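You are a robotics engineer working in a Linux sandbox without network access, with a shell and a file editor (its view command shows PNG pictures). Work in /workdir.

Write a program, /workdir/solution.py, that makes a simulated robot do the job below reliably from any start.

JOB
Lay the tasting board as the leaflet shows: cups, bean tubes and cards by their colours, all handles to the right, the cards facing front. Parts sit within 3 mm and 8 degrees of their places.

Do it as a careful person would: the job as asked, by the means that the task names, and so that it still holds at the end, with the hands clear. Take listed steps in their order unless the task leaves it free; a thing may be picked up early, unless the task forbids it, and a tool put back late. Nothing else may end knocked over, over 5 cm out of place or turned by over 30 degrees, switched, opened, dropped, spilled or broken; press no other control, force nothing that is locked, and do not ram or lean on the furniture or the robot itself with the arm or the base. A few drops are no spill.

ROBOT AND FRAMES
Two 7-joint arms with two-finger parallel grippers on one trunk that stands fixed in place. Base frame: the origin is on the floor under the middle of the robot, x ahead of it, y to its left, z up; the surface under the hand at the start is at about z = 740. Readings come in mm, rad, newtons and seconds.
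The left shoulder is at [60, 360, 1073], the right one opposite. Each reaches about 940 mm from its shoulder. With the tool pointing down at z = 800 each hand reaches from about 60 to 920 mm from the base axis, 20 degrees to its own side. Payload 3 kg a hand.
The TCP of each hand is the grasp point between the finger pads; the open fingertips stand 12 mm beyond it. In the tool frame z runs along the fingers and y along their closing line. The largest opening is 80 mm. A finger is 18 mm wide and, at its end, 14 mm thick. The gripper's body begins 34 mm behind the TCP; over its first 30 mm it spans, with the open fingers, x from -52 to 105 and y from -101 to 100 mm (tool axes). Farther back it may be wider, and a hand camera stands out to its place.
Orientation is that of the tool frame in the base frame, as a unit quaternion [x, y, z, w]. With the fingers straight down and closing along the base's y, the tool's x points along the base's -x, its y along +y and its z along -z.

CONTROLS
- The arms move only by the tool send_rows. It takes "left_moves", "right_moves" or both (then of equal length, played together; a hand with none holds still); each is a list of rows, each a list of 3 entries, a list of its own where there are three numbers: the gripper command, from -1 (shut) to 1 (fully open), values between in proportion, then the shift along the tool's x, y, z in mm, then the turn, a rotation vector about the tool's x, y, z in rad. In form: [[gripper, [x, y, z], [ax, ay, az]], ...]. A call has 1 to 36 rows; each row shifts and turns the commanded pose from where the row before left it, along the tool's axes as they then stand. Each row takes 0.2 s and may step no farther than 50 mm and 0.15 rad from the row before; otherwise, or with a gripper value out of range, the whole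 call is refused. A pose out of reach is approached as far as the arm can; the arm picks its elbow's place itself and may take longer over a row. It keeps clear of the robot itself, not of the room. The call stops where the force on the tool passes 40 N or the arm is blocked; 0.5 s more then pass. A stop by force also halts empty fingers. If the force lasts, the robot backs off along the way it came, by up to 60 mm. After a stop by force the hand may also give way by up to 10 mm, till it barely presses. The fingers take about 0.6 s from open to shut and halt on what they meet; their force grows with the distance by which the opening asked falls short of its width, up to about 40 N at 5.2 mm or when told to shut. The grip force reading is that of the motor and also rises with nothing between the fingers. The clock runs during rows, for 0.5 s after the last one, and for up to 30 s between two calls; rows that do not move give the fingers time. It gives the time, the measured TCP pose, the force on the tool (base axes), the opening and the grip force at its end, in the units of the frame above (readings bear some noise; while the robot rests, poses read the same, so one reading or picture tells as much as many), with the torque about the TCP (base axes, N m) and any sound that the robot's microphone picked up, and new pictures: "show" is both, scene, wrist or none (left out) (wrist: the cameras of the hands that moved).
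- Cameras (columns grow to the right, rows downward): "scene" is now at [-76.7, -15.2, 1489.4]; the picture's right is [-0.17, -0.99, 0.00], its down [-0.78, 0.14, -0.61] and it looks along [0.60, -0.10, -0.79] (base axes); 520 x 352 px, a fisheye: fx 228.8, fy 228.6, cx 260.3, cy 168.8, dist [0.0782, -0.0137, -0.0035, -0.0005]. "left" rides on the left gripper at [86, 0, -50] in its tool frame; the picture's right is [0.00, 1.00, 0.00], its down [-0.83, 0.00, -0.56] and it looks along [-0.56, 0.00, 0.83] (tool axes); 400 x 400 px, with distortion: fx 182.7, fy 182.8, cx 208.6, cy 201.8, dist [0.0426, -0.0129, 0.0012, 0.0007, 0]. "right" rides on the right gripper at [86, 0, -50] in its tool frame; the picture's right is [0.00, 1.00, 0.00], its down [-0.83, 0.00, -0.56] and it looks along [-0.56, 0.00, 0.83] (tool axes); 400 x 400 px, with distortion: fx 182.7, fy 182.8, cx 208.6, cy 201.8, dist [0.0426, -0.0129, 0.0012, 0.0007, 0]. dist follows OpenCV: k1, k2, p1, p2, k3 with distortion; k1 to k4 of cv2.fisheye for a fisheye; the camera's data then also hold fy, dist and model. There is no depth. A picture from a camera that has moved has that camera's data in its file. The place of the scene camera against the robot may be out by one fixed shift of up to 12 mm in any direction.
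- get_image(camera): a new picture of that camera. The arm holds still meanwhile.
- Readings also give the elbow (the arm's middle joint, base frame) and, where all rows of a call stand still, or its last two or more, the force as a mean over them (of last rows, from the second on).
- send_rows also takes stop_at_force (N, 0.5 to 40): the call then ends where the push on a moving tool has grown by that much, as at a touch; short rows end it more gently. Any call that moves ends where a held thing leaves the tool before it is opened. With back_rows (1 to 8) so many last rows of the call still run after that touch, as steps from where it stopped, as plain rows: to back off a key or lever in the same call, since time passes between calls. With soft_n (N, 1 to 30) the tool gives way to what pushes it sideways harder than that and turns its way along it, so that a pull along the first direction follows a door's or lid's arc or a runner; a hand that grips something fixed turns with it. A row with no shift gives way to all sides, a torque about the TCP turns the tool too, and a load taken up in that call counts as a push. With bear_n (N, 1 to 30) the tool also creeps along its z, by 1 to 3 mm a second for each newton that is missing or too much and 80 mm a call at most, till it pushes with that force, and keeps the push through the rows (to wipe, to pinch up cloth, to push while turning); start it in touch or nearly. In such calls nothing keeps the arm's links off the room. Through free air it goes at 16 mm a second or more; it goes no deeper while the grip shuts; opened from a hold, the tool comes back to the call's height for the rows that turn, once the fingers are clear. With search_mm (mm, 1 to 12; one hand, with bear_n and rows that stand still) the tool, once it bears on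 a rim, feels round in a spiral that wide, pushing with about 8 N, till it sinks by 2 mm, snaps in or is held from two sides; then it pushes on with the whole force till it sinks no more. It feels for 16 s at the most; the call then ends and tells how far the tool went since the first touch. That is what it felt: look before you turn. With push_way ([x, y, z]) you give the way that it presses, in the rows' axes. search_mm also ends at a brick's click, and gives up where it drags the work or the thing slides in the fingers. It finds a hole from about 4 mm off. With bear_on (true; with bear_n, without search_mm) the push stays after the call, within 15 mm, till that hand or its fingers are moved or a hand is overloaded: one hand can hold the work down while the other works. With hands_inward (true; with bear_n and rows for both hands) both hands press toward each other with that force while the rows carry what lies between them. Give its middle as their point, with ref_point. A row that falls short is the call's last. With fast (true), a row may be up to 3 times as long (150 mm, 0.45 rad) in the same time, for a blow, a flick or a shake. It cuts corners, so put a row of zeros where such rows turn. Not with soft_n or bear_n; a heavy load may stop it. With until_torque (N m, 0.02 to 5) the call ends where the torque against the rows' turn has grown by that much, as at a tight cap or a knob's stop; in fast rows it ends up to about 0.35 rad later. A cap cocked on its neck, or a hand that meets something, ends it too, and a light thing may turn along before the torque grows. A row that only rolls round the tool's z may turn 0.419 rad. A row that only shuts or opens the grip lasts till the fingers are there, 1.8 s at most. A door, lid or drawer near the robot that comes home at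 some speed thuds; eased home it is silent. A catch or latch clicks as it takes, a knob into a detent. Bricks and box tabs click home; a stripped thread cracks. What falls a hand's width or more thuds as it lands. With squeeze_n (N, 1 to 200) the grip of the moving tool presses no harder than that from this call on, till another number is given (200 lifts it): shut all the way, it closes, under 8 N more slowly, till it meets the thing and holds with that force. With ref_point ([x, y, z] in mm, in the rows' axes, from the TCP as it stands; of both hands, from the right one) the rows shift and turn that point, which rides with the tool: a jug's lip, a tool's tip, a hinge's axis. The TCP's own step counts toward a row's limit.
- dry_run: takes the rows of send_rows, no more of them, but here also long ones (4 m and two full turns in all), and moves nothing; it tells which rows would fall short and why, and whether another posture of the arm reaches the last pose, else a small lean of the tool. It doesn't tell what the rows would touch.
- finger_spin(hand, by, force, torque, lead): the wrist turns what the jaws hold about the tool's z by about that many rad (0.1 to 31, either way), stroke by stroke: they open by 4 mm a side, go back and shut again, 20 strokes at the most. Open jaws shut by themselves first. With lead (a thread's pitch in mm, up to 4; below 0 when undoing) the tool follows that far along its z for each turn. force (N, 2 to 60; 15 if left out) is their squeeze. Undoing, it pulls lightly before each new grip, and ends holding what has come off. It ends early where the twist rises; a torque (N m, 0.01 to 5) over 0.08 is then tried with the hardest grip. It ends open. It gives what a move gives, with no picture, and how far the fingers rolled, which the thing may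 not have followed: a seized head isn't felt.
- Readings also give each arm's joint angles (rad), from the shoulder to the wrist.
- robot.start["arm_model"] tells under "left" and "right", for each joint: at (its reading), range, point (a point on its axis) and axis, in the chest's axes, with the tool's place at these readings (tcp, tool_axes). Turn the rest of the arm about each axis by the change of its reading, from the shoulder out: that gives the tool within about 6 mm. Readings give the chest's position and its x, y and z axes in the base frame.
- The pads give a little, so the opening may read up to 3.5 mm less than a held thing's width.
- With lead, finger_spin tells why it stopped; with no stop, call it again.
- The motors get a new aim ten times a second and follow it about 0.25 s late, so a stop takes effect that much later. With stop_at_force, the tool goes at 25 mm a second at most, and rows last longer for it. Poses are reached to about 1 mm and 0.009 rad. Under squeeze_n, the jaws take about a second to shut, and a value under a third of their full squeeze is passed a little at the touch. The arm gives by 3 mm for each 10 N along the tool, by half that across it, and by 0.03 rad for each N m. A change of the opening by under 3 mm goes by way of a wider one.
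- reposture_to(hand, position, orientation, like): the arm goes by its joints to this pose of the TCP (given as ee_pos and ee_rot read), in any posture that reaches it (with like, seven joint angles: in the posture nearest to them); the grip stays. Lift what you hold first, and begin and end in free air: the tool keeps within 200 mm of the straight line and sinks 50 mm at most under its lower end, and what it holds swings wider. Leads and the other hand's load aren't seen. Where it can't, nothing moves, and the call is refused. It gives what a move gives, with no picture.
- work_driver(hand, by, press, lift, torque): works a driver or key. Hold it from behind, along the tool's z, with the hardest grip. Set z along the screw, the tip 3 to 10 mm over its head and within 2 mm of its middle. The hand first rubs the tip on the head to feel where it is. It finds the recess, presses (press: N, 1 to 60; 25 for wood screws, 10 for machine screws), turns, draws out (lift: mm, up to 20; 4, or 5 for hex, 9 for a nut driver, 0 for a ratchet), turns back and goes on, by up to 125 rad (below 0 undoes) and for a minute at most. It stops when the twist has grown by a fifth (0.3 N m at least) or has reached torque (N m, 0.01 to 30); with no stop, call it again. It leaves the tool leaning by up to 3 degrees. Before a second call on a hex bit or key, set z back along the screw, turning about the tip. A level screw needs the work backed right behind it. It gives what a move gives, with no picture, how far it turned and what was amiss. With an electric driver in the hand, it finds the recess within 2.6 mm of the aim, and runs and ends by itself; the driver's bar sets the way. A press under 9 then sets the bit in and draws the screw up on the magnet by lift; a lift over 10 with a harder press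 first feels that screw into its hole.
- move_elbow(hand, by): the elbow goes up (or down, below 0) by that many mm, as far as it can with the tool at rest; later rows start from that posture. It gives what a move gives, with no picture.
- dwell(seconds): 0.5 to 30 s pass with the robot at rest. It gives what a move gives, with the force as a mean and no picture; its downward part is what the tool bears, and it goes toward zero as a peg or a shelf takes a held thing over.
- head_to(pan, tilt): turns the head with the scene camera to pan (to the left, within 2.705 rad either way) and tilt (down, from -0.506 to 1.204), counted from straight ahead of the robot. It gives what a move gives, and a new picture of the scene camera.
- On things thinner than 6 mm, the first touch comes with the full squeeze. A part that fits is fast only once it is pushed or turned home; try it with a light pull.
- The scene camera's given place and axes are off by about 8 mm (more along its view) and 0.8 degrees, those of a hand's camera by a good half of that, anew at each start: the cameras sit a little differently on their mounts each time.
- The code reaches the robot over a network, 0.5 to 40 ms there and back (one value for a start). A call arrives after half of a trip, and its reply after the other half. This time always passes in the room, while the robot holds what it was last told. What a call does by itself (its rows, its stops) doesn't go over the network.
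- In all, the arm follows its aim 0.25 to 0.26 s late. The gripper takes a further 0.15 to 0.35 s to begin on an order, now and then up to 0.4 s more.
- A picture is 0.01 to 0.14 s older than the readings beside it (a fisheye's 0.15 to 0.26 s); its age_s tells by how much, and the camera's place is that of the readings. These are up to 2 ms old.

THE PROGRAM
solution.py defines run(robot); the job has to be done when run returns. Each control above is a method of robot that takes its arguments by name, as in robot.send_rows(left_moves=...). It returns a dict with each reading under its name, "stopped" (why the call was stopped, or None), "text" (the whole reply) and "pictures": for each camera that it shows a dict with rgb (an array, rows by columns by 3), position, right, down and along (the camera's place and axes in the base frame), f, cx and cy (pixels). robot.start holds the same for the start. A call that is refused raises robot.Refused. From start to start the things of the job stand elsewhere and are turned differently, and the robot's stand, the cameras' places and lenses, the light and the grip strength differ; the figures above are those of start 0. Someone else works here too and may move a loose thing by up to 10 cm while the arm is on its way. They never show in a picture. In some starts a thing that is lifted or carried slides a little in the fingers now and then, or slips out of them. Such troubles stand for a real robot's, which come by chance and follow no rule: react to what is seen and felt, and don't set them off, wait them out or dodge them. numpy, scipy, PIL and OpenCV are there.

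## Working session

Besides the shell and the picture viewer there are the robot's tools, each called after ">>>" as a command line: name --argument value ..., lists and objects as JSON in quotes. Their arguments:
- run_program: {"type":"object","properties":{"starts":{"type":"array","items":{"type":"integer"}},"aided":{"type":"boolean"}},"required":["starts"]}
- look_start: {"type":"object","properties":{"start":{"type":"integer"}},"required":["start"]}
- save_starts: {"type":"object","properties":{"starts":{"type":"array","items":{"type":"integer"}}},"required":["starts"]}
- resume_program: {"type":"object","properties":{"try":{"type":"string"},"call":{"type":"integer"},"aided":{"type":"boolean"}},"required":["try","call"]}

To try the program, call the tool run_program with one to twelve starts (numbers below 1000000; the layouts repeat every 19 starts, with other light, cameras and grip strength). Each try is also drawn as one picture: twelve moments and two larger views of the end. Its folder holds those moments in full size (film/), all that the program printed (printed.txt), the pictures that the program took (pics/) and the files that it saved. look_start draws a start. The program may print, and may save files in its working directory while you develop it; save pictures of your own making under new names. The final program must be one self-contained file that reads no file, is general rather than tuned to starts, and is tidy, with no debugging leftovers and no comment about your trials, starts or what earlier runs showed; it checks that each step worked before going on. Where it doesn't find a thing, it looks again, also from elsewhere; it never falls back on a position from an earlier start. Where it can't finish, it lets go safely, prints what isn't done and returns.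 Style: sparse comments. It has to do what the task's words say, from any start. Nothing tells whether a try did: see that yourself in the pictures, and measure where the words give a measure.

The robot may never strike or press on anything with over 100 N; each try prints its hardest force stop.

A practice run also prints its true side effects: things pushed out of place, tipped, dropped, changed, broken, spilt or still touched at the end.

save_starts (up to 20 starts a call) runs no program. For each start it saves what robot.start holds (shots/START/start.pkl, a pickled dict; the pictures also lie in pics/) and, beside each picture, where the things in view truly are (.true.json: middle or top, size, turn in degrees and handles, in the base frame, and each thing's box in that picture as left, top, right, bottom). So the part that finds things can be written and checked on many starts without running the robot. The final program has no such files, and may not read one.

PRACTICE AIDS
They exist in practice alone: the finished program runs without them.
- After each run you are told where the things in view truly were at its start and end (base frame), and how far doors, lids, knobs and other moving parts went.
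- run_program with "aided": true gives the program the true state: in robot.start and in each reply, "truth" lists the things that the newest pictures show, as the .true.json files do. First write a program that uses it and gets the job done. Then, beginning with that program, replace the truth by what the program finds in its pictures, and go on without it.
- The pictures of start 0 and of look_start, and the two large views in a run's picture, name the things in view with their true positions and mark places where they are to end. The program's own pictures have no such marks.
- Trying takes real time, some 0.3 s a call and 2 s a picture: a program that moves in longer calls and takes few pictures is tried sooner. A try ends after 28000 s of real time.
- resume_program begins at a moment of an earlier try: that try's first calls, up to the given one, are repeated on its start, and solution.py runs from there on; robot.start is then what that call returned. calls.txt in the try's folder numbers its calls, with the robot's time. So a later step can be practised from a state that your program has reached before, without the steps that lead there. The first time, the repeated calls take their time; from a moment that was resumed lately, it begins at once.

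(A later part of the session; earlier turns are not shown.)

```bash
cd /workdir; cat src/e_find.py src/f_scene.py
```

```text
# ---------------------------------------------------------------- edge models of the parts

# An edge shows against the background only, also on a near face, from any side, or where the cup does not hide it.
# A patch tests the paint of a face.
OUTLINE, CREASE, CLEAR, HANDLE, PATCH = range(5)


def mesh_edges(rings, modes, painted, step):
    """Rows of middle, vector, left and right face normal, mode, left and right paint for a stack of rings."""
    rings = np.asarray(rings, float)
    around, up = np.roll(rings, -1, 1) - rings, np.diff(rings, axis=0)
    normals = unit(np.cross(around[:-1] + around[1:], up))
    rows = []

    def add(start, vector, stride, *rest):
        count = max(round(norm(vector) / stride), 1)
        rows.extend(np.hstack([start + vector * (k + 0.5) / count, vector / count, *rest]) for k in range(count))

    for i, j in np.ndindex(normals.shape[:2]):
        if normals[i, j - 1] @ normals[i, j] < 0.9999:
            add(rings[i, j], up[i, j], 1.5 * step, normals[i, j - 1], normals[i, j], OUTLINE, painted[i], painted[i])
        if i:
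            add(rings[i, j], around[i, j], step, normals[i, j], normals[i - 1, j], modes[i], painted[i], painted[i - 1])
    return np.array(rows)


def lathe(profile, step, squash=1.0, x=0.0):
    """The profile lists radius, height, the ring's mode and whether the band above it is painted."""
    profile = [(1, profile[0][1], OUTLINE, 0)] + profile + [(1, profile[-1][1], OUTLINE, 0)]
    count = int(np.clip(2 * np.pi * max(p[0] for p in profile) / step, 8, 36))
    rings = [ring(r / np.cos(np.pi / count) ** 0.7, z, count) * [1, squash, 1] + [x, 0, 0] for r, z, _, _ in profile]
    return mesh_edges(rings, [p[2] for p in profile], [p[3] for p in profile], step)


def rod(path, mode, paint, step):
    """The path lists x, z, half the width and half the thickness."""
    path = np.array(path, float)
    ways = unit(np.gradient(path[:, :2], axis=0))
    c, s, _ = ring(1, 0, 6 if step > 8 else 10).T
    rings = [np.c_[x + dz * t * c, w * s, z - dx * t * c] for (x, z, w, t), (dx, dz) in zip(path, ways)]
    edges = mesh_edges(rings, [OUTLINE] * len(path), [paint] * len(path), step)
    edges[:, 12] = mode
    return edges


def patches(points, vector, normal, painted):
    return np.array([[*p, *vector, *normal, *normal, PATCH, painted, 0] for p in points])


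def frame(half, low, high, y):
    return [(-half, y, low), (-half, y, high), (half, y, high), (half, y, low)]


def edge_model(kind, step):
    if kind == "card":
        rings = [frame(1, 30, 32, -1), frame(26, 23.4, 56.5, -1), frame(29.8, 0, 62, -1), frame(29.8, 0, 62, 1), frame(1, 30, 32, 1)]
        label = grid([-18, 0, 18], [0], [30, 40, 52])
        pieces = [mesh_edges(rings, [OUTLINE, CREASE, OUTLINE, OUTLINE], [0, 1, 1, 1], step),
                  patches(label, (0, 0, 12), (0, -1, -0.35), 0), patches(label, (0, 0, 12), (0, 1, -0.35), 1)]
    elif kind == "tube":
        pieces = [lathe([(11.4, 0, OUTLINE, 0), (10.85, 46, CREASE, 1), (10.85, 74.85, CREASE, 0), (9.4, 85.85, CREASE, 0)], step)]
    elif kind == "glass":
        pieces = [lathe([(19.6, 0, CLEAR, 0), (23.7, 72.3, CLEAR, 0), (21.3, 72.3, CLEAR, 0)], step)]
    elif kind == "dish":
        pieces = [lathe([(21.5, 0, OUTLINE, 0), (23, 20, OUTLINE, 0), (25, 41.2, OUTLINE, 0), (23.5, 43.2, OUTLINE, 0),
                         (21.6, 41.7, CREASE, 0)], step)]
    elif kind == "cup":
        a = np.radians(spaced(-115, 115, 6 * step))
        pieces = [lathe([(15.7, 0, OUTLINE, 1), (18.5, 7, OUTLINE, 1), (22.7, 20, OUTLINE, 1), (25.2, 34, OUTLINE, 1),
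                         (28.2, 51.5, OUTLINE, 1), (26.7, 53, OUTLINE, 1), (24.5, 52.2, CREASE, 0)], step),
                  rod(np.c_[32 + 8.8 * np.cos(a), 36 + 9.6 * np.sin(a), np.full((len(a), 2), (3.15, 3.6))], HANDLE, 1, step)]
    elif kind == "spoon":
        pieces = [lathe([(6.5, 1.6, OUTLINE, 0), (13.5, 6.05, CREASE, 0)], step, 0.675, -32.9),
                  rod([(-19.7, 3.5, 2.3, 1), (37.3, 2.7, 4.3, 1), (45.9, 2.7, 2.85, 1), (46.9, 2.7, 0.3, 0.3)], OUTLINE, 0, step),
                  patches(grid([-33, 0, 15, 28, 40], [0], [3]), (0, 6, 0), (0, 0, 1), 1)]
    else:
        # A spoon's back looks narrower, for its sides mirror the ground.
        pieces = [lathe([(5.5, -0.4, OUTLINE, 0), (11.2, 4.8, OUTLINE, 0)], step, 0.53, -34),
                  rod([(-19.7, 1.1, 1.7, 1), (37.3, 1.7, 4, 1), (45.6, 1.7, 2.85, 1), (46.6, 1.7, 0.3, 0.3)], OUTLINE, 0, step),
                  patches(grid([-33, 0, 15, 28, 40], [0], [1]), (0, 6, 0), (0, 0, -1), 1)]
    return np.concatenate(pieces).astype(np.float32)


FINE = {kind: edge_model(kind, 4) for kind in ORDER + ("spoon's back",)}
COARSE = {kind: edge_model(kind, 7 if "spoon" in kind else 12) for kind in FINE}
TYPICAL_SCORE = {"card": 0.6, "tube": 0.52, "glass": 0.38, "dish": 0.26, "cup": 0.64, "spoon": 0.25}
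CLEAR_MATCH, FAIR_MATCH, FAINT_MATCH = 0.8, 0.58, 0.38    # as shares of the typical score

# The leaflet leans back from its lower edge; its outline and its dark picture of the laid board mark it.
LEAFLET_LEAN = turn(x=-30)
LEAFLET_EDGES = np.concatenate([
    mesh_edges(apply(LEAFLET_LEAN @ shift(x), np.array([frame(1, low + 20, low + 22, 0), frame(half, low, high, 0),
                                                       frame(half + 1, low - 1, high + 1, 0)])), [OUTLINE, CREASE], [0, 0], 12)
    for x, half, low, high in ((0, 210, 0, 297), (134.5, 60.5, 13, 76), (0, 67.5, 93, 181))]).astype(np.float32)
LEAFLET_SURFACE = apply(LEAFLET_LEAN, grid(spaced(-212, 212, 12), [0], spaced(0, 300, 12)))


# ---------------------------------------------------------------- finding parts in pictures

def edges_of(kind, pose, models=FINE):
    return models["spoon's back" if is_face_down(kind, pose) else kind]


def behind_cup(points, eyes):
    rays = points + unit(eyes[:, None] - points) * np.array([6, 14, 22, 32])[:, None, None, None]
    return ((rays[..., 2] < HEIGHT["cup"]) & (np.hypot(rays[..., 0], rays[..., 1]) < radius("cup", rays[..., 2]))).any(0)


def evidence(view, edges, colour, poses, level):
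    """For each pose, the support that the view gives to its edges, and their length in pixels."""
    M = (inv(view.camera) @ poses).astype(np.float32)
    eye = -np.einsum("nij,ni->nj", M[:, :3, :3], M[:, :3, 3])
    left, right = (eye @ n.T > (n * edges[:, :3]).sum(1) for n in (edges[:, 6:9], edges[:, 9:12]))
    mode = edges[:, 12]
    shown = (left ^ right) | (left & ((mode == CREASE) | (mode == PATCH))) | (mode == CLEAR)
    shown[:, mode == HANDLE] &= ~behind_cup(edges[mode == HANDLE, :3], eye)
    i, j = np.nonzero(shown)
    M, rows = M[i, :3], edges[j]
    points = np.einsum("nij,nj->in", M[:, :, :3], rows[:, :3]) + M[:, :, 3].T
    uv = view.lens(*points)
    along = 8 * (view.lens(*(points + np.einsum("nij,nj->in", M[:, :, :3], rows[:, 3:6]) / 8)) - uv)
    length = np.hypot(*along.T) + 1e-6
    c, s = along.T / length
    doubled = c * c - s * s, 2 * c * s
    ridge = unpacked(sample(view.ridges[level], uv))
    support, penalty = -ridge[:, 0] * doubled[0] - ridge[:, 1] * doubled[1], 0
    length *= view.sees(uv)
    is_patch = rows[:, 12] == PATCH
    if colour:
        aside = np.c_[s, -c] * (1.2 + 0.5 * level)
        one, other = (unpacked(sample(view.paints[colour], at)) for at in (uv + aside, uv - aside))
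        if colour in COLUMNS:
            support = 0.6 * (support + (rows[:, 13] * left[i, j] - rows[:, 14] * right[i, j]) * (one - other))
        penalty = np.bincount(i, 0.5 * is_patch * length * np.abs((one + other) / 2 - rows[:, 13]), len(poses))

    def balanced(weights):
        """A sum in which the prevailing direction counts less, so that straight lines alone match badly."""
        total, u, v = (np.bincount(i, weights * ~is_patch * k, len(poses)) for k in (1, *doubled))
        return total - 0.75 * np.hypot(u, v)

    return balanced(support * length) - penalty, balanced(length)


def score(edges, colour, poses, views, level=0):
    def mean_support(some):
        batches = np.array_split(poses, len(poses) * len(some) // 60000 + 1)
        support, length = sum(np.hstack([evidence(view, some, colour, batch, level) for batch in batches]) for view in views)
        return support / (length + 40)

    if colour != "pale":
        return mean_support(edges)
    # A spoon's bowl and handle both have to be there.
    halves = mean_support(edges[edges[:, 0] < -19]), mean_support(edges[edges[:, 0] >= -19])
    return 0.75 * np.minimum(*halves) + 0.25 * np.maximum(*halves)


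def refine(edges, colour, pose, views, pivot, spread, levels=(2, 2, 1, 1, 1, 0, 0, 0, 0), **options):
    """The best pose nearby, and its score; the spread gives the shifts and turns to try along the pivot's axes."""
    def nudged(x):
        return pivot @ shift(*x.T[:3]) @ turn(*x.T[3:]) @ inv(pivot) @ pose

    pose = nudged(maximise(lambda x, level: score(edges, colour, nudged(x), views, level), spread, levels, **options))
    return pose, score(edges, colour, pose[None], views)[0]


def fit(part, pose, views, spread, pivot=None, hidden=-9.0, **options):
    """Refines a pose of the part, by default about its middle and along level axes; also returns the match."""
    if pivot is None:
        pivot = shift(*(pose @ middle(part.kind))[:3, 3]) @ turn(z=heading(pose))
    edges = edges_of(part.kind, pose)
    pose, value = refine(edges[edges[:, 2] > hidden], part.paint, pose, views, pivot, spread, **options)
    return pose, value / TYPICAL_SCORE[part.kind]


def fit_load(part, held, view, downs):
    """The pose in the tool frame of a held part, which may have slid along one of the ways and swung between the pads."""
    pads = view.tool @ shift(z=3)
    pose, match = fit(part, view.tool @ held, [view], (0.7, 0.5, 0.5, 0, 1, 0), pads, levels=(1, 1, 0, 0), prior=0.02)
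    slides = np.unique(np.outer(spaced(0, 3 if part.kind == "spoon" else 30, 1.5), downs).reshape(-1, 3).round(), axis=0)
    tries = pads @ (shift(*slides.T)[:, None] @ turn(y=spaced(-24, 24, 2))).reshape(-1, 4, 4) @ shift(z=-3) @ held
    best = tries[score(edges_of(part.kind, pose), part.paint, tries, [view], 2).argmax()]
    slid, better = fit(part, best, [view], (0.8, 0.5, 1, 0, 1.5, 0), pads, levels=(2, 1, 1, 0, 0), prior=0.015)
    if better > max(match + 0.15, FAINT_MATCH):
        return inv(view.tool) @ slid
    return inv(view.tool) @ pose if match > CLEAR_MATCH else held


def best_views(views, centre, count, size=35):
    """The nearest views that show most of a ball round the centre."""
    ball = centre + size * np.r_[ring(1, 0, 8), np.eye(3)[2:], np.zeros((1, 3))]
    shares = [view.sees(view.project(ball)).mean() for view in views]
    merits = [share ** 2 / norm(view.camera[:3, 3] - centre) for view, share in zip(views, shares)]
    return [views[i] for i in np.argsort(merits)[::-1][:count] if shares[i] >= 0.5 and merits[i] > 1 / 1100]


def sweep(edges, colour, attitudes, spots, views, keep):
    """The most promising poses, well apart, among all attitudes at all spots."""
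    found, values = [], []
    tiles = np.unique(spots[:, :2] // 64, axis=0, return_inverse=True)[1].ravel()
    for tile in range(tiles.max(initial=-1) + 1):
        here = spots[tiles == tile]
        near = best_views(views, here.mean(0) + (0, 0, 20), 5, 50)
        if len(near) < 2:
            continue
        poses = (shift(*here.T)[:, None] @ attitudes).reshape(-1, 4, 4)
        for some, share in ((near[:2], 12), (near, 8)):
            value = score(edges, colour, poses, some, 2)
            order = np.argsort(-value)[:len(poses) // share + 12]
            poses, value = poses[order], value[order]
        found += list(poses)
        values += list(value)
    kept = []
    for T in (found[i] for i in np.argsort(values)[::-1]):
        if len(kept) == keep:
            break
        if all(gap(T, other) > 14 or (T[:3, :3] * other[:3, :3]).sum() < 2.5 for other in kept):
            kept.append(T)
    return kept


def find_leaflet(views, behind):
    """The leaflet's pose, looked for round the given one, and its score."""
    tries = behind @ shift(*grid(spaced(-200, 200, 5), spaced(-70, 130, 4)).T)
    tries = (tries[:, None] @ turn(z=spaced(-15, 15, 3))).reshape(-1, 4, 4)
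    near = best_views(views, behind[:3, 3] + (30, 0, 50), 6, 120)
    value = score(LEAFLET_EDGES[::4], None, tries, near[:3], 2)
    return best_of(refine(LEAFLET_EDGES, None, T, near, T, (4, 4, 2, 0, 0, 1.5)) for T in tries[np.argsort(-value)[:6]])


# ---------------------------------------------------------------- what is known of the table

def attitudes(kind, has_fallen):
    if kind == "spoon":
        return turn(z=np.arange(0, 360, 3)) @ (FALLEN[kind][0] if has_fallen else np.eye(4)) @ shift(32.5)
    step = 12 if has_fallen else {"card": 15, "cup": 60}.get(kind, 360)
    return np.concatenate([turn(z=np.arange(0, 360, step)) @ T for T in (FALLEN[kind] if has_fallen else [np.eye(4)])])


def spin_spread(kind, pose, degrees):
    return 0 if kind in SPINS_FREELY and lean(pose) < 5 else degrees


def look_alikes(kind, pose):
    """Poses that are easily mistaken for this one."""
    if kind == "spoon":
        aside, yaw = grid(spaced(-3, 3, 1), spaced(-15, 15, 1)).T
        return pose @ shift(-32, aside) @ turn(z=yaw) @ shift(32)
    pivot = shift(*(pose @ (shift(z=60) if kind == "tube" else middle(kind)))[:3, 3])
    turns = turn(z=np.array([0, 180]))
    if kind == "tube" and lean(pose) > 30:
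        rise, pitch = grid(spaced(-4, 8, 2), spaced(-24, 24, 2)).T
        turns = (turns[:, None] @ shift(z=rise) @ turn(*np.outer(np.cross(pose[:3, 2], (0, 0, 1)), pitch))).reshape(-1, 4, 4)
    return pivot @ turns @ inv(pivot) @ pose


def hollowness(views, pose):
    """Above zero where a spoon's hollow side is up: its rim is bright, and its gleam seems to float above the bowl."""
    above, below = (max(agreement(views, apply(pose, BOWL + (0, 0, z))) for z in levels) for levels in ((6, 8, 10), (2, 0, -2)))
    rings = apply(pose, RIM_RINGS[:, None] + grid(spaced(-2, 2, 1), spaced(-1, 1, 1), [0])[:, None])
    inner, rim, outer = np.mean([np.log(sample(view.rgb, view.project(rings)).mean(-1) + 8) for view in views], 0)
    return above - below + np.median(rim - (inner + outer) / 2, 1).max() - 0.02


def telltale(kind, pose, views):
    """A factor on the match, for what a true part shows and its look-alikes lack."""
    if kind == "spoon":
        hollow = -hollowness(views, pose @ TURNED_OVER) if is_face_down(kind, pose) else hollowness(views, pose)
        # One spoon's bowl and the next one's handle look like a spoon, but for the neck.
        left, neck, right = np.stack([np.log(sample(view.rgb, view.project(apply(pose, NECK))) + 8) for view in views], 1)
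        contrast = np.median(np.minimum(norm(neck - left), norm(neck - right)).mean(0))
        return np.clip(0.9 + 5 * hollow, 0.3, 1.25) * min(contrast / 0.15, 1)
    if kind == "dish":
        facing = [view for view in views if unit(view.camera[:3, 3] - pose[:3, 3]) @ pose[:3, 2] > 0.5]
        return 0.25 + overlay(facing, lambda view: view.paint("brown"), apply(pose, ring(9, 36, 8)))[0].mean() if facing else 0.6
    return 1.0


class Scene:
    def __init__(self):
        self.board = None
        self.parts = [Part(kind, colour) for kind in COLOURED for colour in COLUMNS]
        self.parts += [Part("dish")] + [Part(kind) for kind in ("glass", "spoon") for _ in COLUMNS]
        self.fixtures = np.zeros((0, 3))                    # points on the leaflet and the cloth
        self.holders = []                                   # points on the empty holders of the tray
        self.missed = []                                    # sightings that could not be taken hold of
        self.ends = np.array([-np.inf, np.inf])             # of the table, along y; a wall may stand there
        self.inside = np.zeros(FLOOR_PLAN.shape[:2])        # distance from the table's edge
        self.bare = np.zeros(FLOOR_PLAN.shape[:2], bool)
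        self.open = np.zeros(FLOOR_PLAN.shape[:2], bool)    # where a part can be

    @property
    def table(self):
        return TABLE_ABOUT if self.board is None else self.board[2, 3] - BOARD_THICK

    def over_board(self, points, margin=0.0):
        local = (points - self.board[:3, 3]) @ self.board[:3, :3]
        return (np.abs(local[..., :2]) < BOARD_HALF + margin).all(-1)

    def seat(self, kind, column):
        x, y, z = SEATS[kind]
        return self.board @ shift(COLUMNS[column] + x, y, z)

    def known(self, without=None):
        return [part for part in self.parts if part.pose is not None and part is not without]

    def obstacles(self, without=None):
        lost = [part.last_seen for part in self.parts if part.pose is None and part.last_seen is not None]
        return np.concatenate([self.fixtures] + self.holders + lost + [part.points() for part in self.known(without)])

    def vacate(self, kind, pose):
        rest = REST_THICK if kind == "spoon" else MAT_THICK
        if kind in HOLDERS and lean(pose) < 15 and not self.over_board(pose[:3, 3]) and abs(pose[2, 3] - self.table - rest) < 3:
            self.holders.append(apply(pose, HOLDERS[kind]))

    def is_phantom(self, kind, pose):
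        return sum(other.kind == kind and gap(other.pose, pose) < 12 for other in self.missed) > 2

    def doubt(self, part):
        self.missed.append(Part(part.kind, pose=part.pose))

    def move_board(self, pose):
        for part in self.known():
            if self.over_board(part.centre()):
                part.pose = pose @ inv(self.board) @ part.pose
        self.board = pose

    def map_table(self, views, leaflet):
        plane = FLOOR_PLAN + (0, 0, self.table)
        bright, warmth = overlay(views, View.brightest, plane)[0] > 0.6, overlay(views, View.warmth, plane)[0]
        wide = ndimage.binary_opening(bright, disc(7)) | self.over_board(plane, 60)
        self.bare = ndimage.binary_opening(bright & (warmth > np.median(warmth[wide]) - 0.16), disc(2))
        top = np.zeros(self.bare.shape, np.uint8)
        cv2.fillConvexPoly(top, cv2.convexHull(cv2.findNonZero(wide.astype(np.uint8))), 1)
        self.inside = CELL * ndimage.distance_transform_edt(top)
        self.ends = plane[cells(self.board[:3, 3])[0], top[cells(self.board[:3, 3])[0]] > 0, 1][[0, -1]]

        # The cloth is the room that looks green from every side, above a wide green patch.
        def green(view):
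            return cv2.dilate(view.paint("green"), disc(2))

        cloth = ndimage.binary_opening(overlay(views, green, plane)[0] > 0.7, disc(12))
        room = (plane[::2, ::2][cloth[::2, ::2]][:, None] + np.outer(spaced(8, 112, 13), [0, 0, 1])).reshape(-1, 3)
        self.fixtures = np.r_[room[overlay(views, green, room)[0] > 0.85], apply(leaflet, LEAFLET_SURFACE)]
        x, y, _ = np.moveaxis(apply(inv(leaflet), plane), -1, 0)
        self.open = (self.inside > 10) & ~ndimage.binary_erosion(cloth, disc(4)) & ~((np.abs(x) < 205) & (y > 0))
        self.open &= ((plane[..., 1:2] - self.ends) * (1, -1)).min(-1) > 70

    def hidden(self, kind, pose):
        """How much of the part's foot may be out of sight in a holder or a seat."""
        if kind == "spoon" or lean(pose) > 30:
            return -9.0
        if self.over_board(pose[:3, 3]):
            return max(self.board[2, 3] - pose[2, 3] - 3, -9.0)
        return 14.0 if kind in ("card", "tube") else -9.0

    def supports(self, kind, pose):
        """The heights of the surfaces on which the part may rest there."""
        off_seat = min(norm((pose - self.seat(kind, column))[:2, 3]) for column in COLUMNS)
        if off_seat < 6 if kind == "spoon" else off_seat < 4 and lean(pose) < 30:
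            return self.board[2, 3] + np.array([SEATS[kind][2]])
        if self.over_board((pose @ middle(kind))[:3, 3]):
            return self.board[2, 3] + np.array([0, SEATS[kind][2]])
        return self.table + np.array([0, MAT_THICK, REST_THICK][:2 + (kind == "spoon")])

    def rests(self, kind, pose):
        """The poses near this one in which the part rests on a surface, each with how far it had to be raised."""
        flat = levelled(kind, pose)
        rises = self.supports(kind, flat) - lowest(kind, flat)
        return [(shift(z=rise) @ flat, abs(rise)) for rise in rises if abs(rise) < max(10, np.abs(rises).min() + 1)]

    def measure(self, part, pose, views):
        """The pose near a rough one that several views agree on, and its match."""
        kind, hidden = part.kind, self.hidden(part.kind, pose)
        views = best_views(views, (pose @ middle(kind))[:3, 3], 6)
        if len(views) < 3:
            return pose, 0.0
        spin = spin_spread(kind, levelled(kind, pose), 6)
        pose, match = fit(part, pose, views, (3, 3, 2, 0, 0, spin), hidden=hidden, levels=(2, 1, 1, 1, 0), count=100)
        if match < 0.6 * FAINT_MATCH:
            return pose, match
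        variants = look_alikes(kind, pose)
        pose = variants[score(edges_of(kind, pose), part.paint, variants, views, 0 if kind == "spoon" else 1).argmax()]
        if kind == "cup":
            variants = pose @ turn(z=np.arange(0, 360, 4))
            pose = variants[score(FINE[kind][FINE[kind][:, 12] == HANDLE], part.paint, variants, views, 1).argmax()]

        def rated(start, spread, pivot=None, **options):
            found, value = fit(part, start, views, spread, pivot, hidden, **options)
            return found, value * telltale(kind, found, views)

        stands = kind == "spoon" or lean(levelled(kind, pose)) < 30
        play = 3 * (kind == "card" and stands)
        sides = (pose, pose @ TURNED_OVER)[:1 + (kind == "spoon")]
        rest, match = best_of(rated(T, (1.2 + rise / 3,) * 2 + (0, play, 0, spin / 2), levels=(2, 1, 1, 0, 0, 0), count=100)
                              for side in sides for T, rise in self.rests(kind, side))
        spread = (3, 3, 3, 0 if kind == "spoon" else 8, 8, 0 if kind in SPINS_FREELY else 4)
        propped, better = best_of(rated(side, spread, side @ middle(kind), levels=(2, 2, 1, 1, 1, 0, 0, 0)) for side in sides)
        margin = 0.25 if stands and is_face_down(kind, propped) == is_face_down(kind, rest) else 0.1
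        if better > match + margin and lowest(kind, propped) > self.supports(kind, propped).min() - 2:
            return propped, better
        return rest, match

    def spots(self, part, views, region, turned):
        """Points on the ground where the pictures hint at such a part."""
        region = region & self.open
        for other in self.known():
            if other.kind in PROFILE:
                region = region & (norm(FLOOR_PLAN[..., :2] - other.centre()[:2]) > radius(other.kind, 30) + 4)
        flat, on_board = FLOOR_PLAN + (0, 0, self.table), self.over_board(FLOOR_PLAN)
        covered = region & ~on_board & ndimage.binary_dilation(~self.bare, disc(3))
        rests = (MAT_THICK, REST_THICK) if part.kind == "spoon" else (MAT_THICK,)
        stands = lean(turned[0]) < 30
        spots = [flat[region & ~on_board], flat[region & on_board & (part.kind != "card" or not stands)] + (0, 0, BOARD_THICK)]
        spots = np.concatenate(spots + [flat[covered] + (0, 0, rest) for rest in rests])
        if part.kind == "spoon":
            hint, count = overlay(views, View.glints, spots + (0, 0, 4))
            return (spots[np.argsort(-hint * (count > 1))[:320], None] + grid([-1, 1], [-1, 1], [0])).reshape(-1, 3)
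        if part.colour or (part.kind == "dish" and stands):
            hint, count = overlay(views, lambda view: view.near_paint(part.colour or "brown"),
                                  spots + (turned[0] @ middle(part.kind))[:3, 3] * (0, 0, 1))
        else:
            hint, count = overlay(views, lambda view: np.ones_like(view.free), spots)
        seats = np.array([self.seat(kind, column)[:3, 3] for kind in ORDER[:5] for column in COLUMNS])
        return np.r_[spots[(hint > 0.5) & (count > 2)], seats[region[cells(seats)] & stands]]

    def search(self, part, views, region, wanted):
        """Poses where such a part seems to be, with their matches, best first."""
        found = []
        for has_fallen in (False, True)[:1 + len(FALLEN[part.kind])]:
            turned = attitudes(part.kind, has_fallen)
            edges = edges_of(part.kind, turned[0], COARSE)
            edges = edges[edges[:, 2] > (14 if part.kind in ("card", "tube") and not has_fallen else -9)]
            rough = sweep(edges, part.paint, turned, self.spots(part, views, region, turned), views, 4 + 4 * wanted)
            rough += [seat for seat in (self.seat(part.kind, column) for column in COLUMNS)
                      if not has_fallen and region[cells(seat[:3, 3])] and part.last_seen is not None]
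            results, found = found + [self.measure(part, pose, views) for pose in rough], []
            for pose, match in sorted(results, key=lambda result: -result[1]):
                rivals = self.known() + [Part(part.kind, pose=other) for other, _ in found]
                is_taken = any(collide(Part(part.kind, pose=pose), other) for other in rivals)
                if match > FAINT_MATCH and not is_taken and not self.is_phantom(part.kind, pose):
                    found.append((pose, match))
            if sum(match > CLEAR_MATCH for _, match in found) >= wanted:
                break
        return found


def depth_inside(part, points):
    x, y, z = apply(inv(part.pose), points).T
    if part.kind in PROFILE:
        return np.minimum(radius(part.kind, z) - np.hypot(x, y), np.minimum(z, HEIGHT[part.kind] - z)).max()
    return 8 - cKDTree(part.points()).query(points)[0].min() if part.kind == "spoon" else 0.0


def collide(a, b):
    """Whether two parts would fill the same room."""
    if norm(a.centre() - b.centre()) > 100:
        return False
    return norm(a.centre() - b.centre()) < 15 or max(depth_inside(a, b.points()), depth_inside(b, a.points())) > 5
```

```bash
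cd /workdir; cat src/g_plan.py
```

```text
# ---------------------------------------------------------------- grasps and routes

SLIDE = 24.0    # how far a load may sink in the fingers without touching anything

# To be turned face up, a spoon is stood on its tip and its top is drawn back and down; both in its final frame.
ON_TIP = shift(-56) @ turn(y=-93) @ shift(46.4, 0, -6)
SWIVEL = np.array([(74 * np.sin(a) + 27 * a, 0, 74 * np.cos(a) - 74) for a in np.radians(spaced(0, 42, 3.5))])

PRESS_POINTS = {"spoon": ((2, 0, 2.7), (28, 0, 2.7)), "card": ((0, 0, 31), (0, 0, 15), (0, 0, 47))}


@dataclass
class Grasp:
    tool: np.ndarray        # in the part's frame
    contact: np.ndarray     # the point of the part between the pads
    beyond: float           # how far the fingertips reach past it
    width: float
    cost: float


def grasps(kind):
    found = []

    def add(contact, yaw, pitch, beyond, width, cost, side=np.eye(4)):
        tool = side @ tool_pose(contact, yaw, pitch) @ shift(z=beyond - 12)
        contact = apply(side, np.array([contact]))[0]
        fingers = clearance(tool, CUP_HANDLE, width + 6)[1] if kind == "cup" else np.inf
        room = min(clearance(tool, SURFACE[kind], width)[0] - 2, fingers)
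        if room > 1:
            found.append(Grasp(tool, contact, beyond, width, cost + max(5 / room - 1, 0)))

    if kind == "card":
        for yaw, side in itertools.product((90, 270), (-1, 1)):
            for pitch in (0, 15, 30, 35, 40, 45, 50, 55, 60)[side > 0:]:
                add((0, 0, 56), yaw, side * pitch, 9, 60.0, 0.0)
            for z in (25, 33):
                add((0, 0, z), yaw, side * 90, 1, 60.0, 1.0)
        for yaw, pitch in itertools.product((0, 180), (-30, -15, 0, 15, 30)):
            add((0, 0, 52), yaw, pitch, 9, 2.0, 3.0)
    elif kind == "spoon":
        for yaw, side in itertools.product((0, 180), (np.eye(4), TURNED_OVER)):
            for x in (-8, 4, 16, 26, 32, 37):
                add((x, 0, 2.2), yaw, 0, 3.3, 7.0, (x / 50) ** 2 + yaw / 600, side)
            add((-32.5, 0, 4.5), yaw, 0, 2.5 if side[2, 2] > 0 else 5.6, 18.0, 2.5, side)
            add((30, 0, 2.2), yaw, 0, 0.8, 7.0, 7.0, side)
        add((21, 0, 6.3), 180, 25, 3.3, 7.0, 1.0, TURNED_OVER)
    else:
        below = {"tube": (22, 13, 40, 62), "glass": (16, 10, 30), "dish": (13, 8), "cup": (11, 6, 22, 32)}[kind]
        for (rank, under), pitch, side, beyond, yaw in itertools.product(
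                enumerate(below), (0, 15, 30, 40, 50, 60, 75, 88), (-1, 1), (9, 4), range(0, 360, 15)):
            if pitch or side > 0:
                z = HEIGHT[kind] - under
                add((0, 0, z), yaw, side * pitch, beyond, 2 * radius(kind, z), 0.3 * rank + 0.8 * (beyond < 9))
    return found


def awkwardness(tools):
    """A cost for fingers that do not point down or do not close on the level."""
    tilt, slope = 180 - lean(tools), np.degrees(np.arcsin(np.abs(tools[..., 2, 1]).clip(0, 1)))
    return np.where((tilt > 63) | (slope > 17), np.inf, (tilt / 45) ** 2 + (slope / 12) ** 2)


def spun(kind, poses):
    return (poses[:, None] @ turn(z=np.arange(0, 360, 15 if kind in SPINS_FREELY else 360))).reshape(-1, 4, 4)


@dataclass
class Plan:
    arm: Arm
    grasp: Grasp
    goal: np.ndarray        # the part's pose when it is let go
    rest: np.ndarray        # and when it has settled
    take_opening: float
    put_opening: float
    cost: float


class Planner:
    def __init__(self, scene, arms):
        self.scene, self.arms = scene, arms
        self.grasps = {kind: grasps(kind) for kind in ORDER}
        self.shunned = {arm: [] for arm in arms}    # tool poses that did not work
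        self.blocked = []                           # and those where the fingers met something

    def headroom(self, points):
        scene = self.scene
        ground = np.where(scene.over_board(points, 1.5), BOARD_THICK, MAT_THICK * ~scene.bare[cells(points)])
        return points[:, 2] - scene.table - ground

    def crowding(self, part, pose, grasp, others):
        """A cost for the lack of room round a hand that comes straight down, and the gap for each finger."""
        tool = pose @ grasp.tool
        body, fingers = np.min([clearance(shift(z=up) @ tool, others, grasp.width) for up in (0, 25)], 0)
        skin = apply(tool, HAND_SKIN)
        body = min(body, self.headroom(skin).min(), ((skin[:, 1:2] - self.scene.ends) * (1, -1)).min() - 25)
        tips = apply(tool, finger_skin(grasp.width + 8))
        low = tips[:, 2] - lowest(part.kind, pose)
        low = np.where(self.scene.over_board(tips, 1.5) | self.scene.over_board(pose[:3, 3], 40), self.headroom(tips), low).min()
        is_flat = part.kind == "spoon" or grasp.contact[2] < 40 and part.kind == "card"
        if body < 2 or fingers < 3.5 or low < (-1.5 if is_flat else 0.8):
            return np.inf, 0
        return max(14 / body - 1, 0) + max(10 / fingers - 1, 0) + (0 if is_flat else max(3 / low - 1, 0)), np.clip(fingers - 2.5, 2.5, 8)

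    def effort(self, arm, tools):
        cost = awkwardness(tools) + np.maximum(arm.strain(tools), arm.strain(shift(z=70) @ tools))
        for bad in self.shunned[arm]:
            cost += 6 * ((gap(tools, bad) < 9) & ((tools[..., :3, :3] * bad[:3, :3]).sum((-1, -2)) > 2.85))
        for bad in self.blocked:
            cost += 6 * ((gap(tools @ shift(z=8), bad @ shift(z=8)) < 12) & (np.abs(tools[..., :3, 1] @ bad[:3, 1]) > 0.9))
        return cost + np.maximum(-arm.side * tools[..., 1, 3], 0) / 300

    def direct(self, part, goals, tolls):
        """The cheapest way for one arm to carry the part to one of the goals, each with its toll, or None."""
        options = [g for g in self.grasps[part.kind] if np.isfinite(awkwardness(part.pose @ g.tool))]
        if not options or not len(goals):
            return None
        tools = np.array([g.tool for g in options])
        take, costs = part.pose @ tools, []
        for arm in self.arms:
            taking, twist = self.effort(arm, take) + np.abs(heading(take @ DOWN)) / 900, arm.twist(take)
            costs.append([taking + self.effort(arm, goal @ tools) + np.abs(twist - arm.twist(goal @ tools)) / 400 for goal in goals])
        costs = np.array(costs) + [g.cost for g in options] + (tolls + gap(goals, part.pose) / 300)[:, None]
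        others = self.scene.obstacles(without=part)
        rooms, best = {}, None

        def room(pose, grasp):
            key = (pose @ grasp.tool).round(2).tobytes()
            if key not in rooms:
                rooms[key] = self.crowding(part, pose, grasp, others[norm(others - pose[:3, 3]) < 330])
            return rooms[key]

        for a, j, i in zip(*np.unravel_index(np.argsort(costs, None)[:np.isfinite(costs).sum()], costs.shape)):
            grasp, bound = options[i], np.inf if best is None else best.cost
            if costs[a, j, i] > bound - 0.1:
                break
            first, wide = room(part.pose, grasp)
            if costs[a, j, i] + first < bound:
                second, narrow = room(goals[j], grasp)
                if costs[a, j, i] + first + second < bound:
                    best = Plan(self.arms[a], grasp, goals[j], goals[j], min(grasp.width + 2 * wide, FULL_OPENING),
                                grasp.width + 2 * min(narrow, 4), costs[a, j, i] + first + second)
        return best

    def free_spots(self, part):
        """Upright poses on the bare table, at spots well apart and near the part."""
        scene = self.scene
        room = CELL * ndimage.distance_transform_edt(scene.bare & ~scene.over_board(FLOOR_PLAN))
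        spots = FLOOR_PLAN[(room > 44) & (scene.inside > 52) & scene.open] + (0, 0, scene.table)
        spots = spots[cKDTree(scene.obstacles(without=part)[:, :2]).query(spots[:, :2])[0] > 55]
        chosen = []
        while len(spots) and len(chosen) < 10:
            chosen.append(spots[(norm(spots - part.centre()) + norm(spots - scene.board[:3, 3])).argmin()])
            spots = spots[norm(spots - chosen[-1]) > 70]
        return (shift(*np.reshape(chosen, (-1, 3)).T)[:, None] @ turn(z=np.arange(0, 360, 30))).reshape(-1, 4, 4)

    def halts(self, part, seat):
        """Poses where the part can wait for a better grasp, upright and then lying, and how it is let go to get there."""
        kind, others, release = part.kind, self.scene.obstacles(without=part), np.eye(4)
        if kind == "card":
            upright = (seat @ turn(z=180))[None]
            sides = [self.scene.board @ turn(z=90 * k) @ shift(along, BOARD_HALF[1 - k % 2] - 8)
                     for k in range(4) for along in spaced(-1, 1, 0.25 + 0.25 * (k % 2)) * (BOARD_HALF[k % 2] - 40)]
            face_up = part.pose[2, 1] < 0
            lying = np.array(sides) @ (FALLEN[kind][0] if face_up else turn(z=180) @ FALLEN[kind][1])
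            lying = lying[cKDTree(others).query(apply(lying, SURFACE[kind]))[0].min(1) > 8]
        else:
            upright = self.free_spots(part)
            lying = upright @ shift(*-part.centre()[:2], -part.points()[:, 2].min()) @ part.pose
        if is_face_down(kind, part.pose):
            release = ON_TIP
            ends = upright @ shift(*SWIVEL[-1]) @ ON_TIP @ self.grasps[kind][-1].tool
            upright = upright[[min(*clearance(T, others, 20), self.headroom(apply(T, HAND_SKIN)).min()) > 8 for T in ends]]
        return [(upright, release)] + [(lying, np.eye(4))] * bool(lean(part.pose) > 45)

    def onward(self, kind, halts, goals):
        """For each halt, the least effort of going on from there to a goal."""
        tools = np.array([g.tool for g in self.grasps[kind]])
        least = np.full(len(halts), np.inf)
        for arm in self.arms:
            put = np.min([self.effort(arm, goal @ tools) for goal in goals], 0)
            usable = np.isfinite(put)
            least = np.minimum(least, [(self.effort(arm, halt @ tools[usable]) + put[usable]).min(initial=np.inf) for halt in halts])
        return least

    def plan(self, part, seat, with_halts):
        """The next carry that takes the part to its seat or to a halt on the way, or None."""
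        goals, tolls = spun(part.kind, seat[None]), 0.0
        if part.kind == "spoon":
            roll, drop = grid((0, -2, 3, 6), (0, 2, 4)).T
            goals, tolls = shift(z=2.5 + 0.3 * np.abs(roll) + drop) @ seat @ turn(x=roll), drop / 1.6
        best = self.direct(part, goals, tolls)
        if best is not None:
            best.rest = seat if part.kind == "spoon" else best.goal
        if not with_halts or best is not None and best.cost < 9:
            return best
        start = part.pose
        for halts, release in self.halts(part, seat):
            ahead = self.onward(part.kind, halts, goals)
            for _ in range(8):
                first = self.direct(part, halts @ release, ahead)
                if first is None:
                    break
                part.pose = first.rest = first.goal @ inv(release)
                second = self.direct(part, goals, tolls)
                part.pose = start
                if second is not None:
                    return first if best is None or first.cost + second.cost < best.cost else best
                ahead[(gap(halts, first.rest) < 50) & ((halts[:, :3, :3] * first.rest[:3, :3]).sum((1, 2)) > 2.4)] = np.inf
            if best is not None:
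                break
            goals, tolls = np.r_[goals, halts @ release], 0.0
        return best

    def aside(self, part):
        """A carry that takes the part out of the way as it stands or lies, or None."""
        if part.kind == "card" and lean(part.pose) < 45:
            return None
        halts, _ = self.halts(part, part.pose)[-1]
        return self.direct(part, halts[gap(halts, part.pose) > 120], 0.0)

    def handy(self, part, pose):
        """The grasps that an arm could make in that pose if the other parts were not there."""
        options = self.grasps[part.kind]
        efforts = np.min([self.effort(arm, pose @ np.array([g.tool for g in options])) for arm in self.arms], 0)
        return [grasp for grasp, effort in zip(options, efforts)
                if effort < 6 and np.isfinite(self.crowding(part, pose, grasp, self.scene.fixtures)[0])]

    def blockers(self, part):
        """The fewest parts that have to make way for a grasp of this one."""
        near = [other for other in self.scene.known(part) if gap(other.pose, part.pose) < 220]
        groups = [[other for other in near if np.isinf(self.crowding(part, part.pose, grasp, other.points())[0])]
                  for grasp in self.handy(part, part.pose)]
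        return min(groups, key=lambda group: sum({"card": 99, "tube": 2}.get(other.kind, 1) for other in group), default=[])

    def press(self, part, goal):
        """The arm and tool pose with which shut fingertips can draw a flat part to the goal, or None."""
        others, options = self.scene.obstacles(without=part), []
        for (rank, point), yaw, arm in itertools.product(enumerate(PRESS_POINTS[part.kind]), (90, 270, 0, 180), self.arms):
            top = apply(part.pose, np.array([point]))[0] + (0, 0, 13.3)
            tool = tool_pose(top, np.degrees(np.arctan2(part.pose[1, 0], part.pose[0, 0])) + yaw)
            way = np.array([blend(part.pose, goal, share) @ inv(part.pose) @ tool for share in (0, 0.5, 1)])
            if min(min(clearance(T, others, 0)) for T in way) > 2 and self.headroom(apply(way, finger_skin(4)).reshape(-1, 3)).min() > -1:
                options.append((self.effort(arm, way).max() + rank + (yaw % 180 == 0), arm, tool))
        cost, *best = min(options, key=lambda option: option[0], default=[np.inf])
        return best if np.isfinite(cost) else None

    def open_ground(self, part):
        """The nearest pose to which a flat part can be drawn and where it can be gripped, or None."""
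        if part.kind not in PRESS_POINTS or np.ptp(part.points()[:, 2]) > 30:
            return None
        others = self.scene.obstacles(without=part)
        tree = cKDTree(others)
        for way in np.concatenate([ring(distance, 0, 16) for distance in (20, 40, 65, 100)]):
            path = apply(shift(*np.outer(spaced(0, 1, 0.1), way).T), part.points())
            snags = (self.headroom(path.reshape(-1, 3)).reshape(path.shape[:2]) < -2).sum(1) + (tree.query(path)[0] < 4).sum(1)
            goal = shift(*way) @ part.pose
            if (snags.max() <= snags[0] and self.scene.inside[cells(path[-1])].min() > 12 and self.press(part, goal)
                    and any(self.crowding(part, goal, grasp, others)[0] < 1 for grasp in self.handy(part, goal))):
                return goal
        return None

    def route(self, arm, goal):
        """Legs, each a list of rows, that take the hand over everything to the goal or to a safe height above it.

        A load is kept low and away from the table's edge, in case it slips.
        """
        scene, loaded = self.scene, arm.load is not None
        low = loaded and len(scene.known()) == len(scene.parts)
        heights = np.full(FLOOR_PLAN.shape[:2], scene.table + (BOARD_THICK if low else 100), np.float32)
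        points = scene.obstacles(without=arm.load)
        np.maximum.at(heights, cells(points), points[:, 2])
        heights = cv2.dilate(heights, disc(3 if loaded else 5)) + (SLIDE if loaded else 12)
        body = np.r_[HAND_SKIN, finger_skin(arm.width() if loaded else FULL_OPENING)]
        if loaded:
            body = np.r_[body, apply(arm.held, SURFACE[arm.load.kind])]

        start, end = arm.unwound(arm.aim, goal)
        s = np.linspace(0, 1, int(max(norm((end - start)[:2]) / 10, norm((end - start)[3:]) / 5, 12)))
        line = start + np.outer(s, end - start)
        body = apply(wound(line), body)
        bends = np.sin(np.pi * np.outer(s, (1, 2, 3)))

        def bent(x):
            aside = bends @ x.reshape(-1, 3, 2)
            lift = np.array([(heights[cells(body[..., :2] + one[:, None])] - body[..., 2]).max(-1).clip(0) for one in aside])
            z = line[:, 2] + ndimage.maximum_filter1d(lift, 3, mode="nearest")
            z = np.minimum(np.maximum.accumulate(z, 1), np.maximum.accumulate(z[:, ::-1], 1)[:, ::-1])
            return np.dstack([line[:, :2] + aside, z, np.broadcast_to(line[:, 3:], z.shape + (3,))])

        def value(x, _):
            paths = bent(x)
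            toll = 1 + np.minimum(arm.strain(wound(paths)), 30) + (paths[..., 2] - line[:, 2]) / (12 if loaded else 80)
            if loaded:
                toll += np.maximum(1 - scene.inside[cells(paths)] / 110, 0) * 8
            return -(toll[:, 1:] * (norm(np.diff(paths[..., :2], axis=1)) + 2)).sum(1) / 300

        size = min(norm((end - start)[:2]) / 4 + 15, 70)
        path = bent(maximise(value, size * np.repeat((1, 0.6, 0.4), 2), range(5 if loaded else 2), 80))[0]
        step = 20 if loaded else 44
        rise = paced(np.array([start, path[0]]), step) if path[0, 2] > start[2] + 0.5 else []
        first, *others = (paced(leg, step) for leg in arm.legs(path))
        return [rise + first] + others
```

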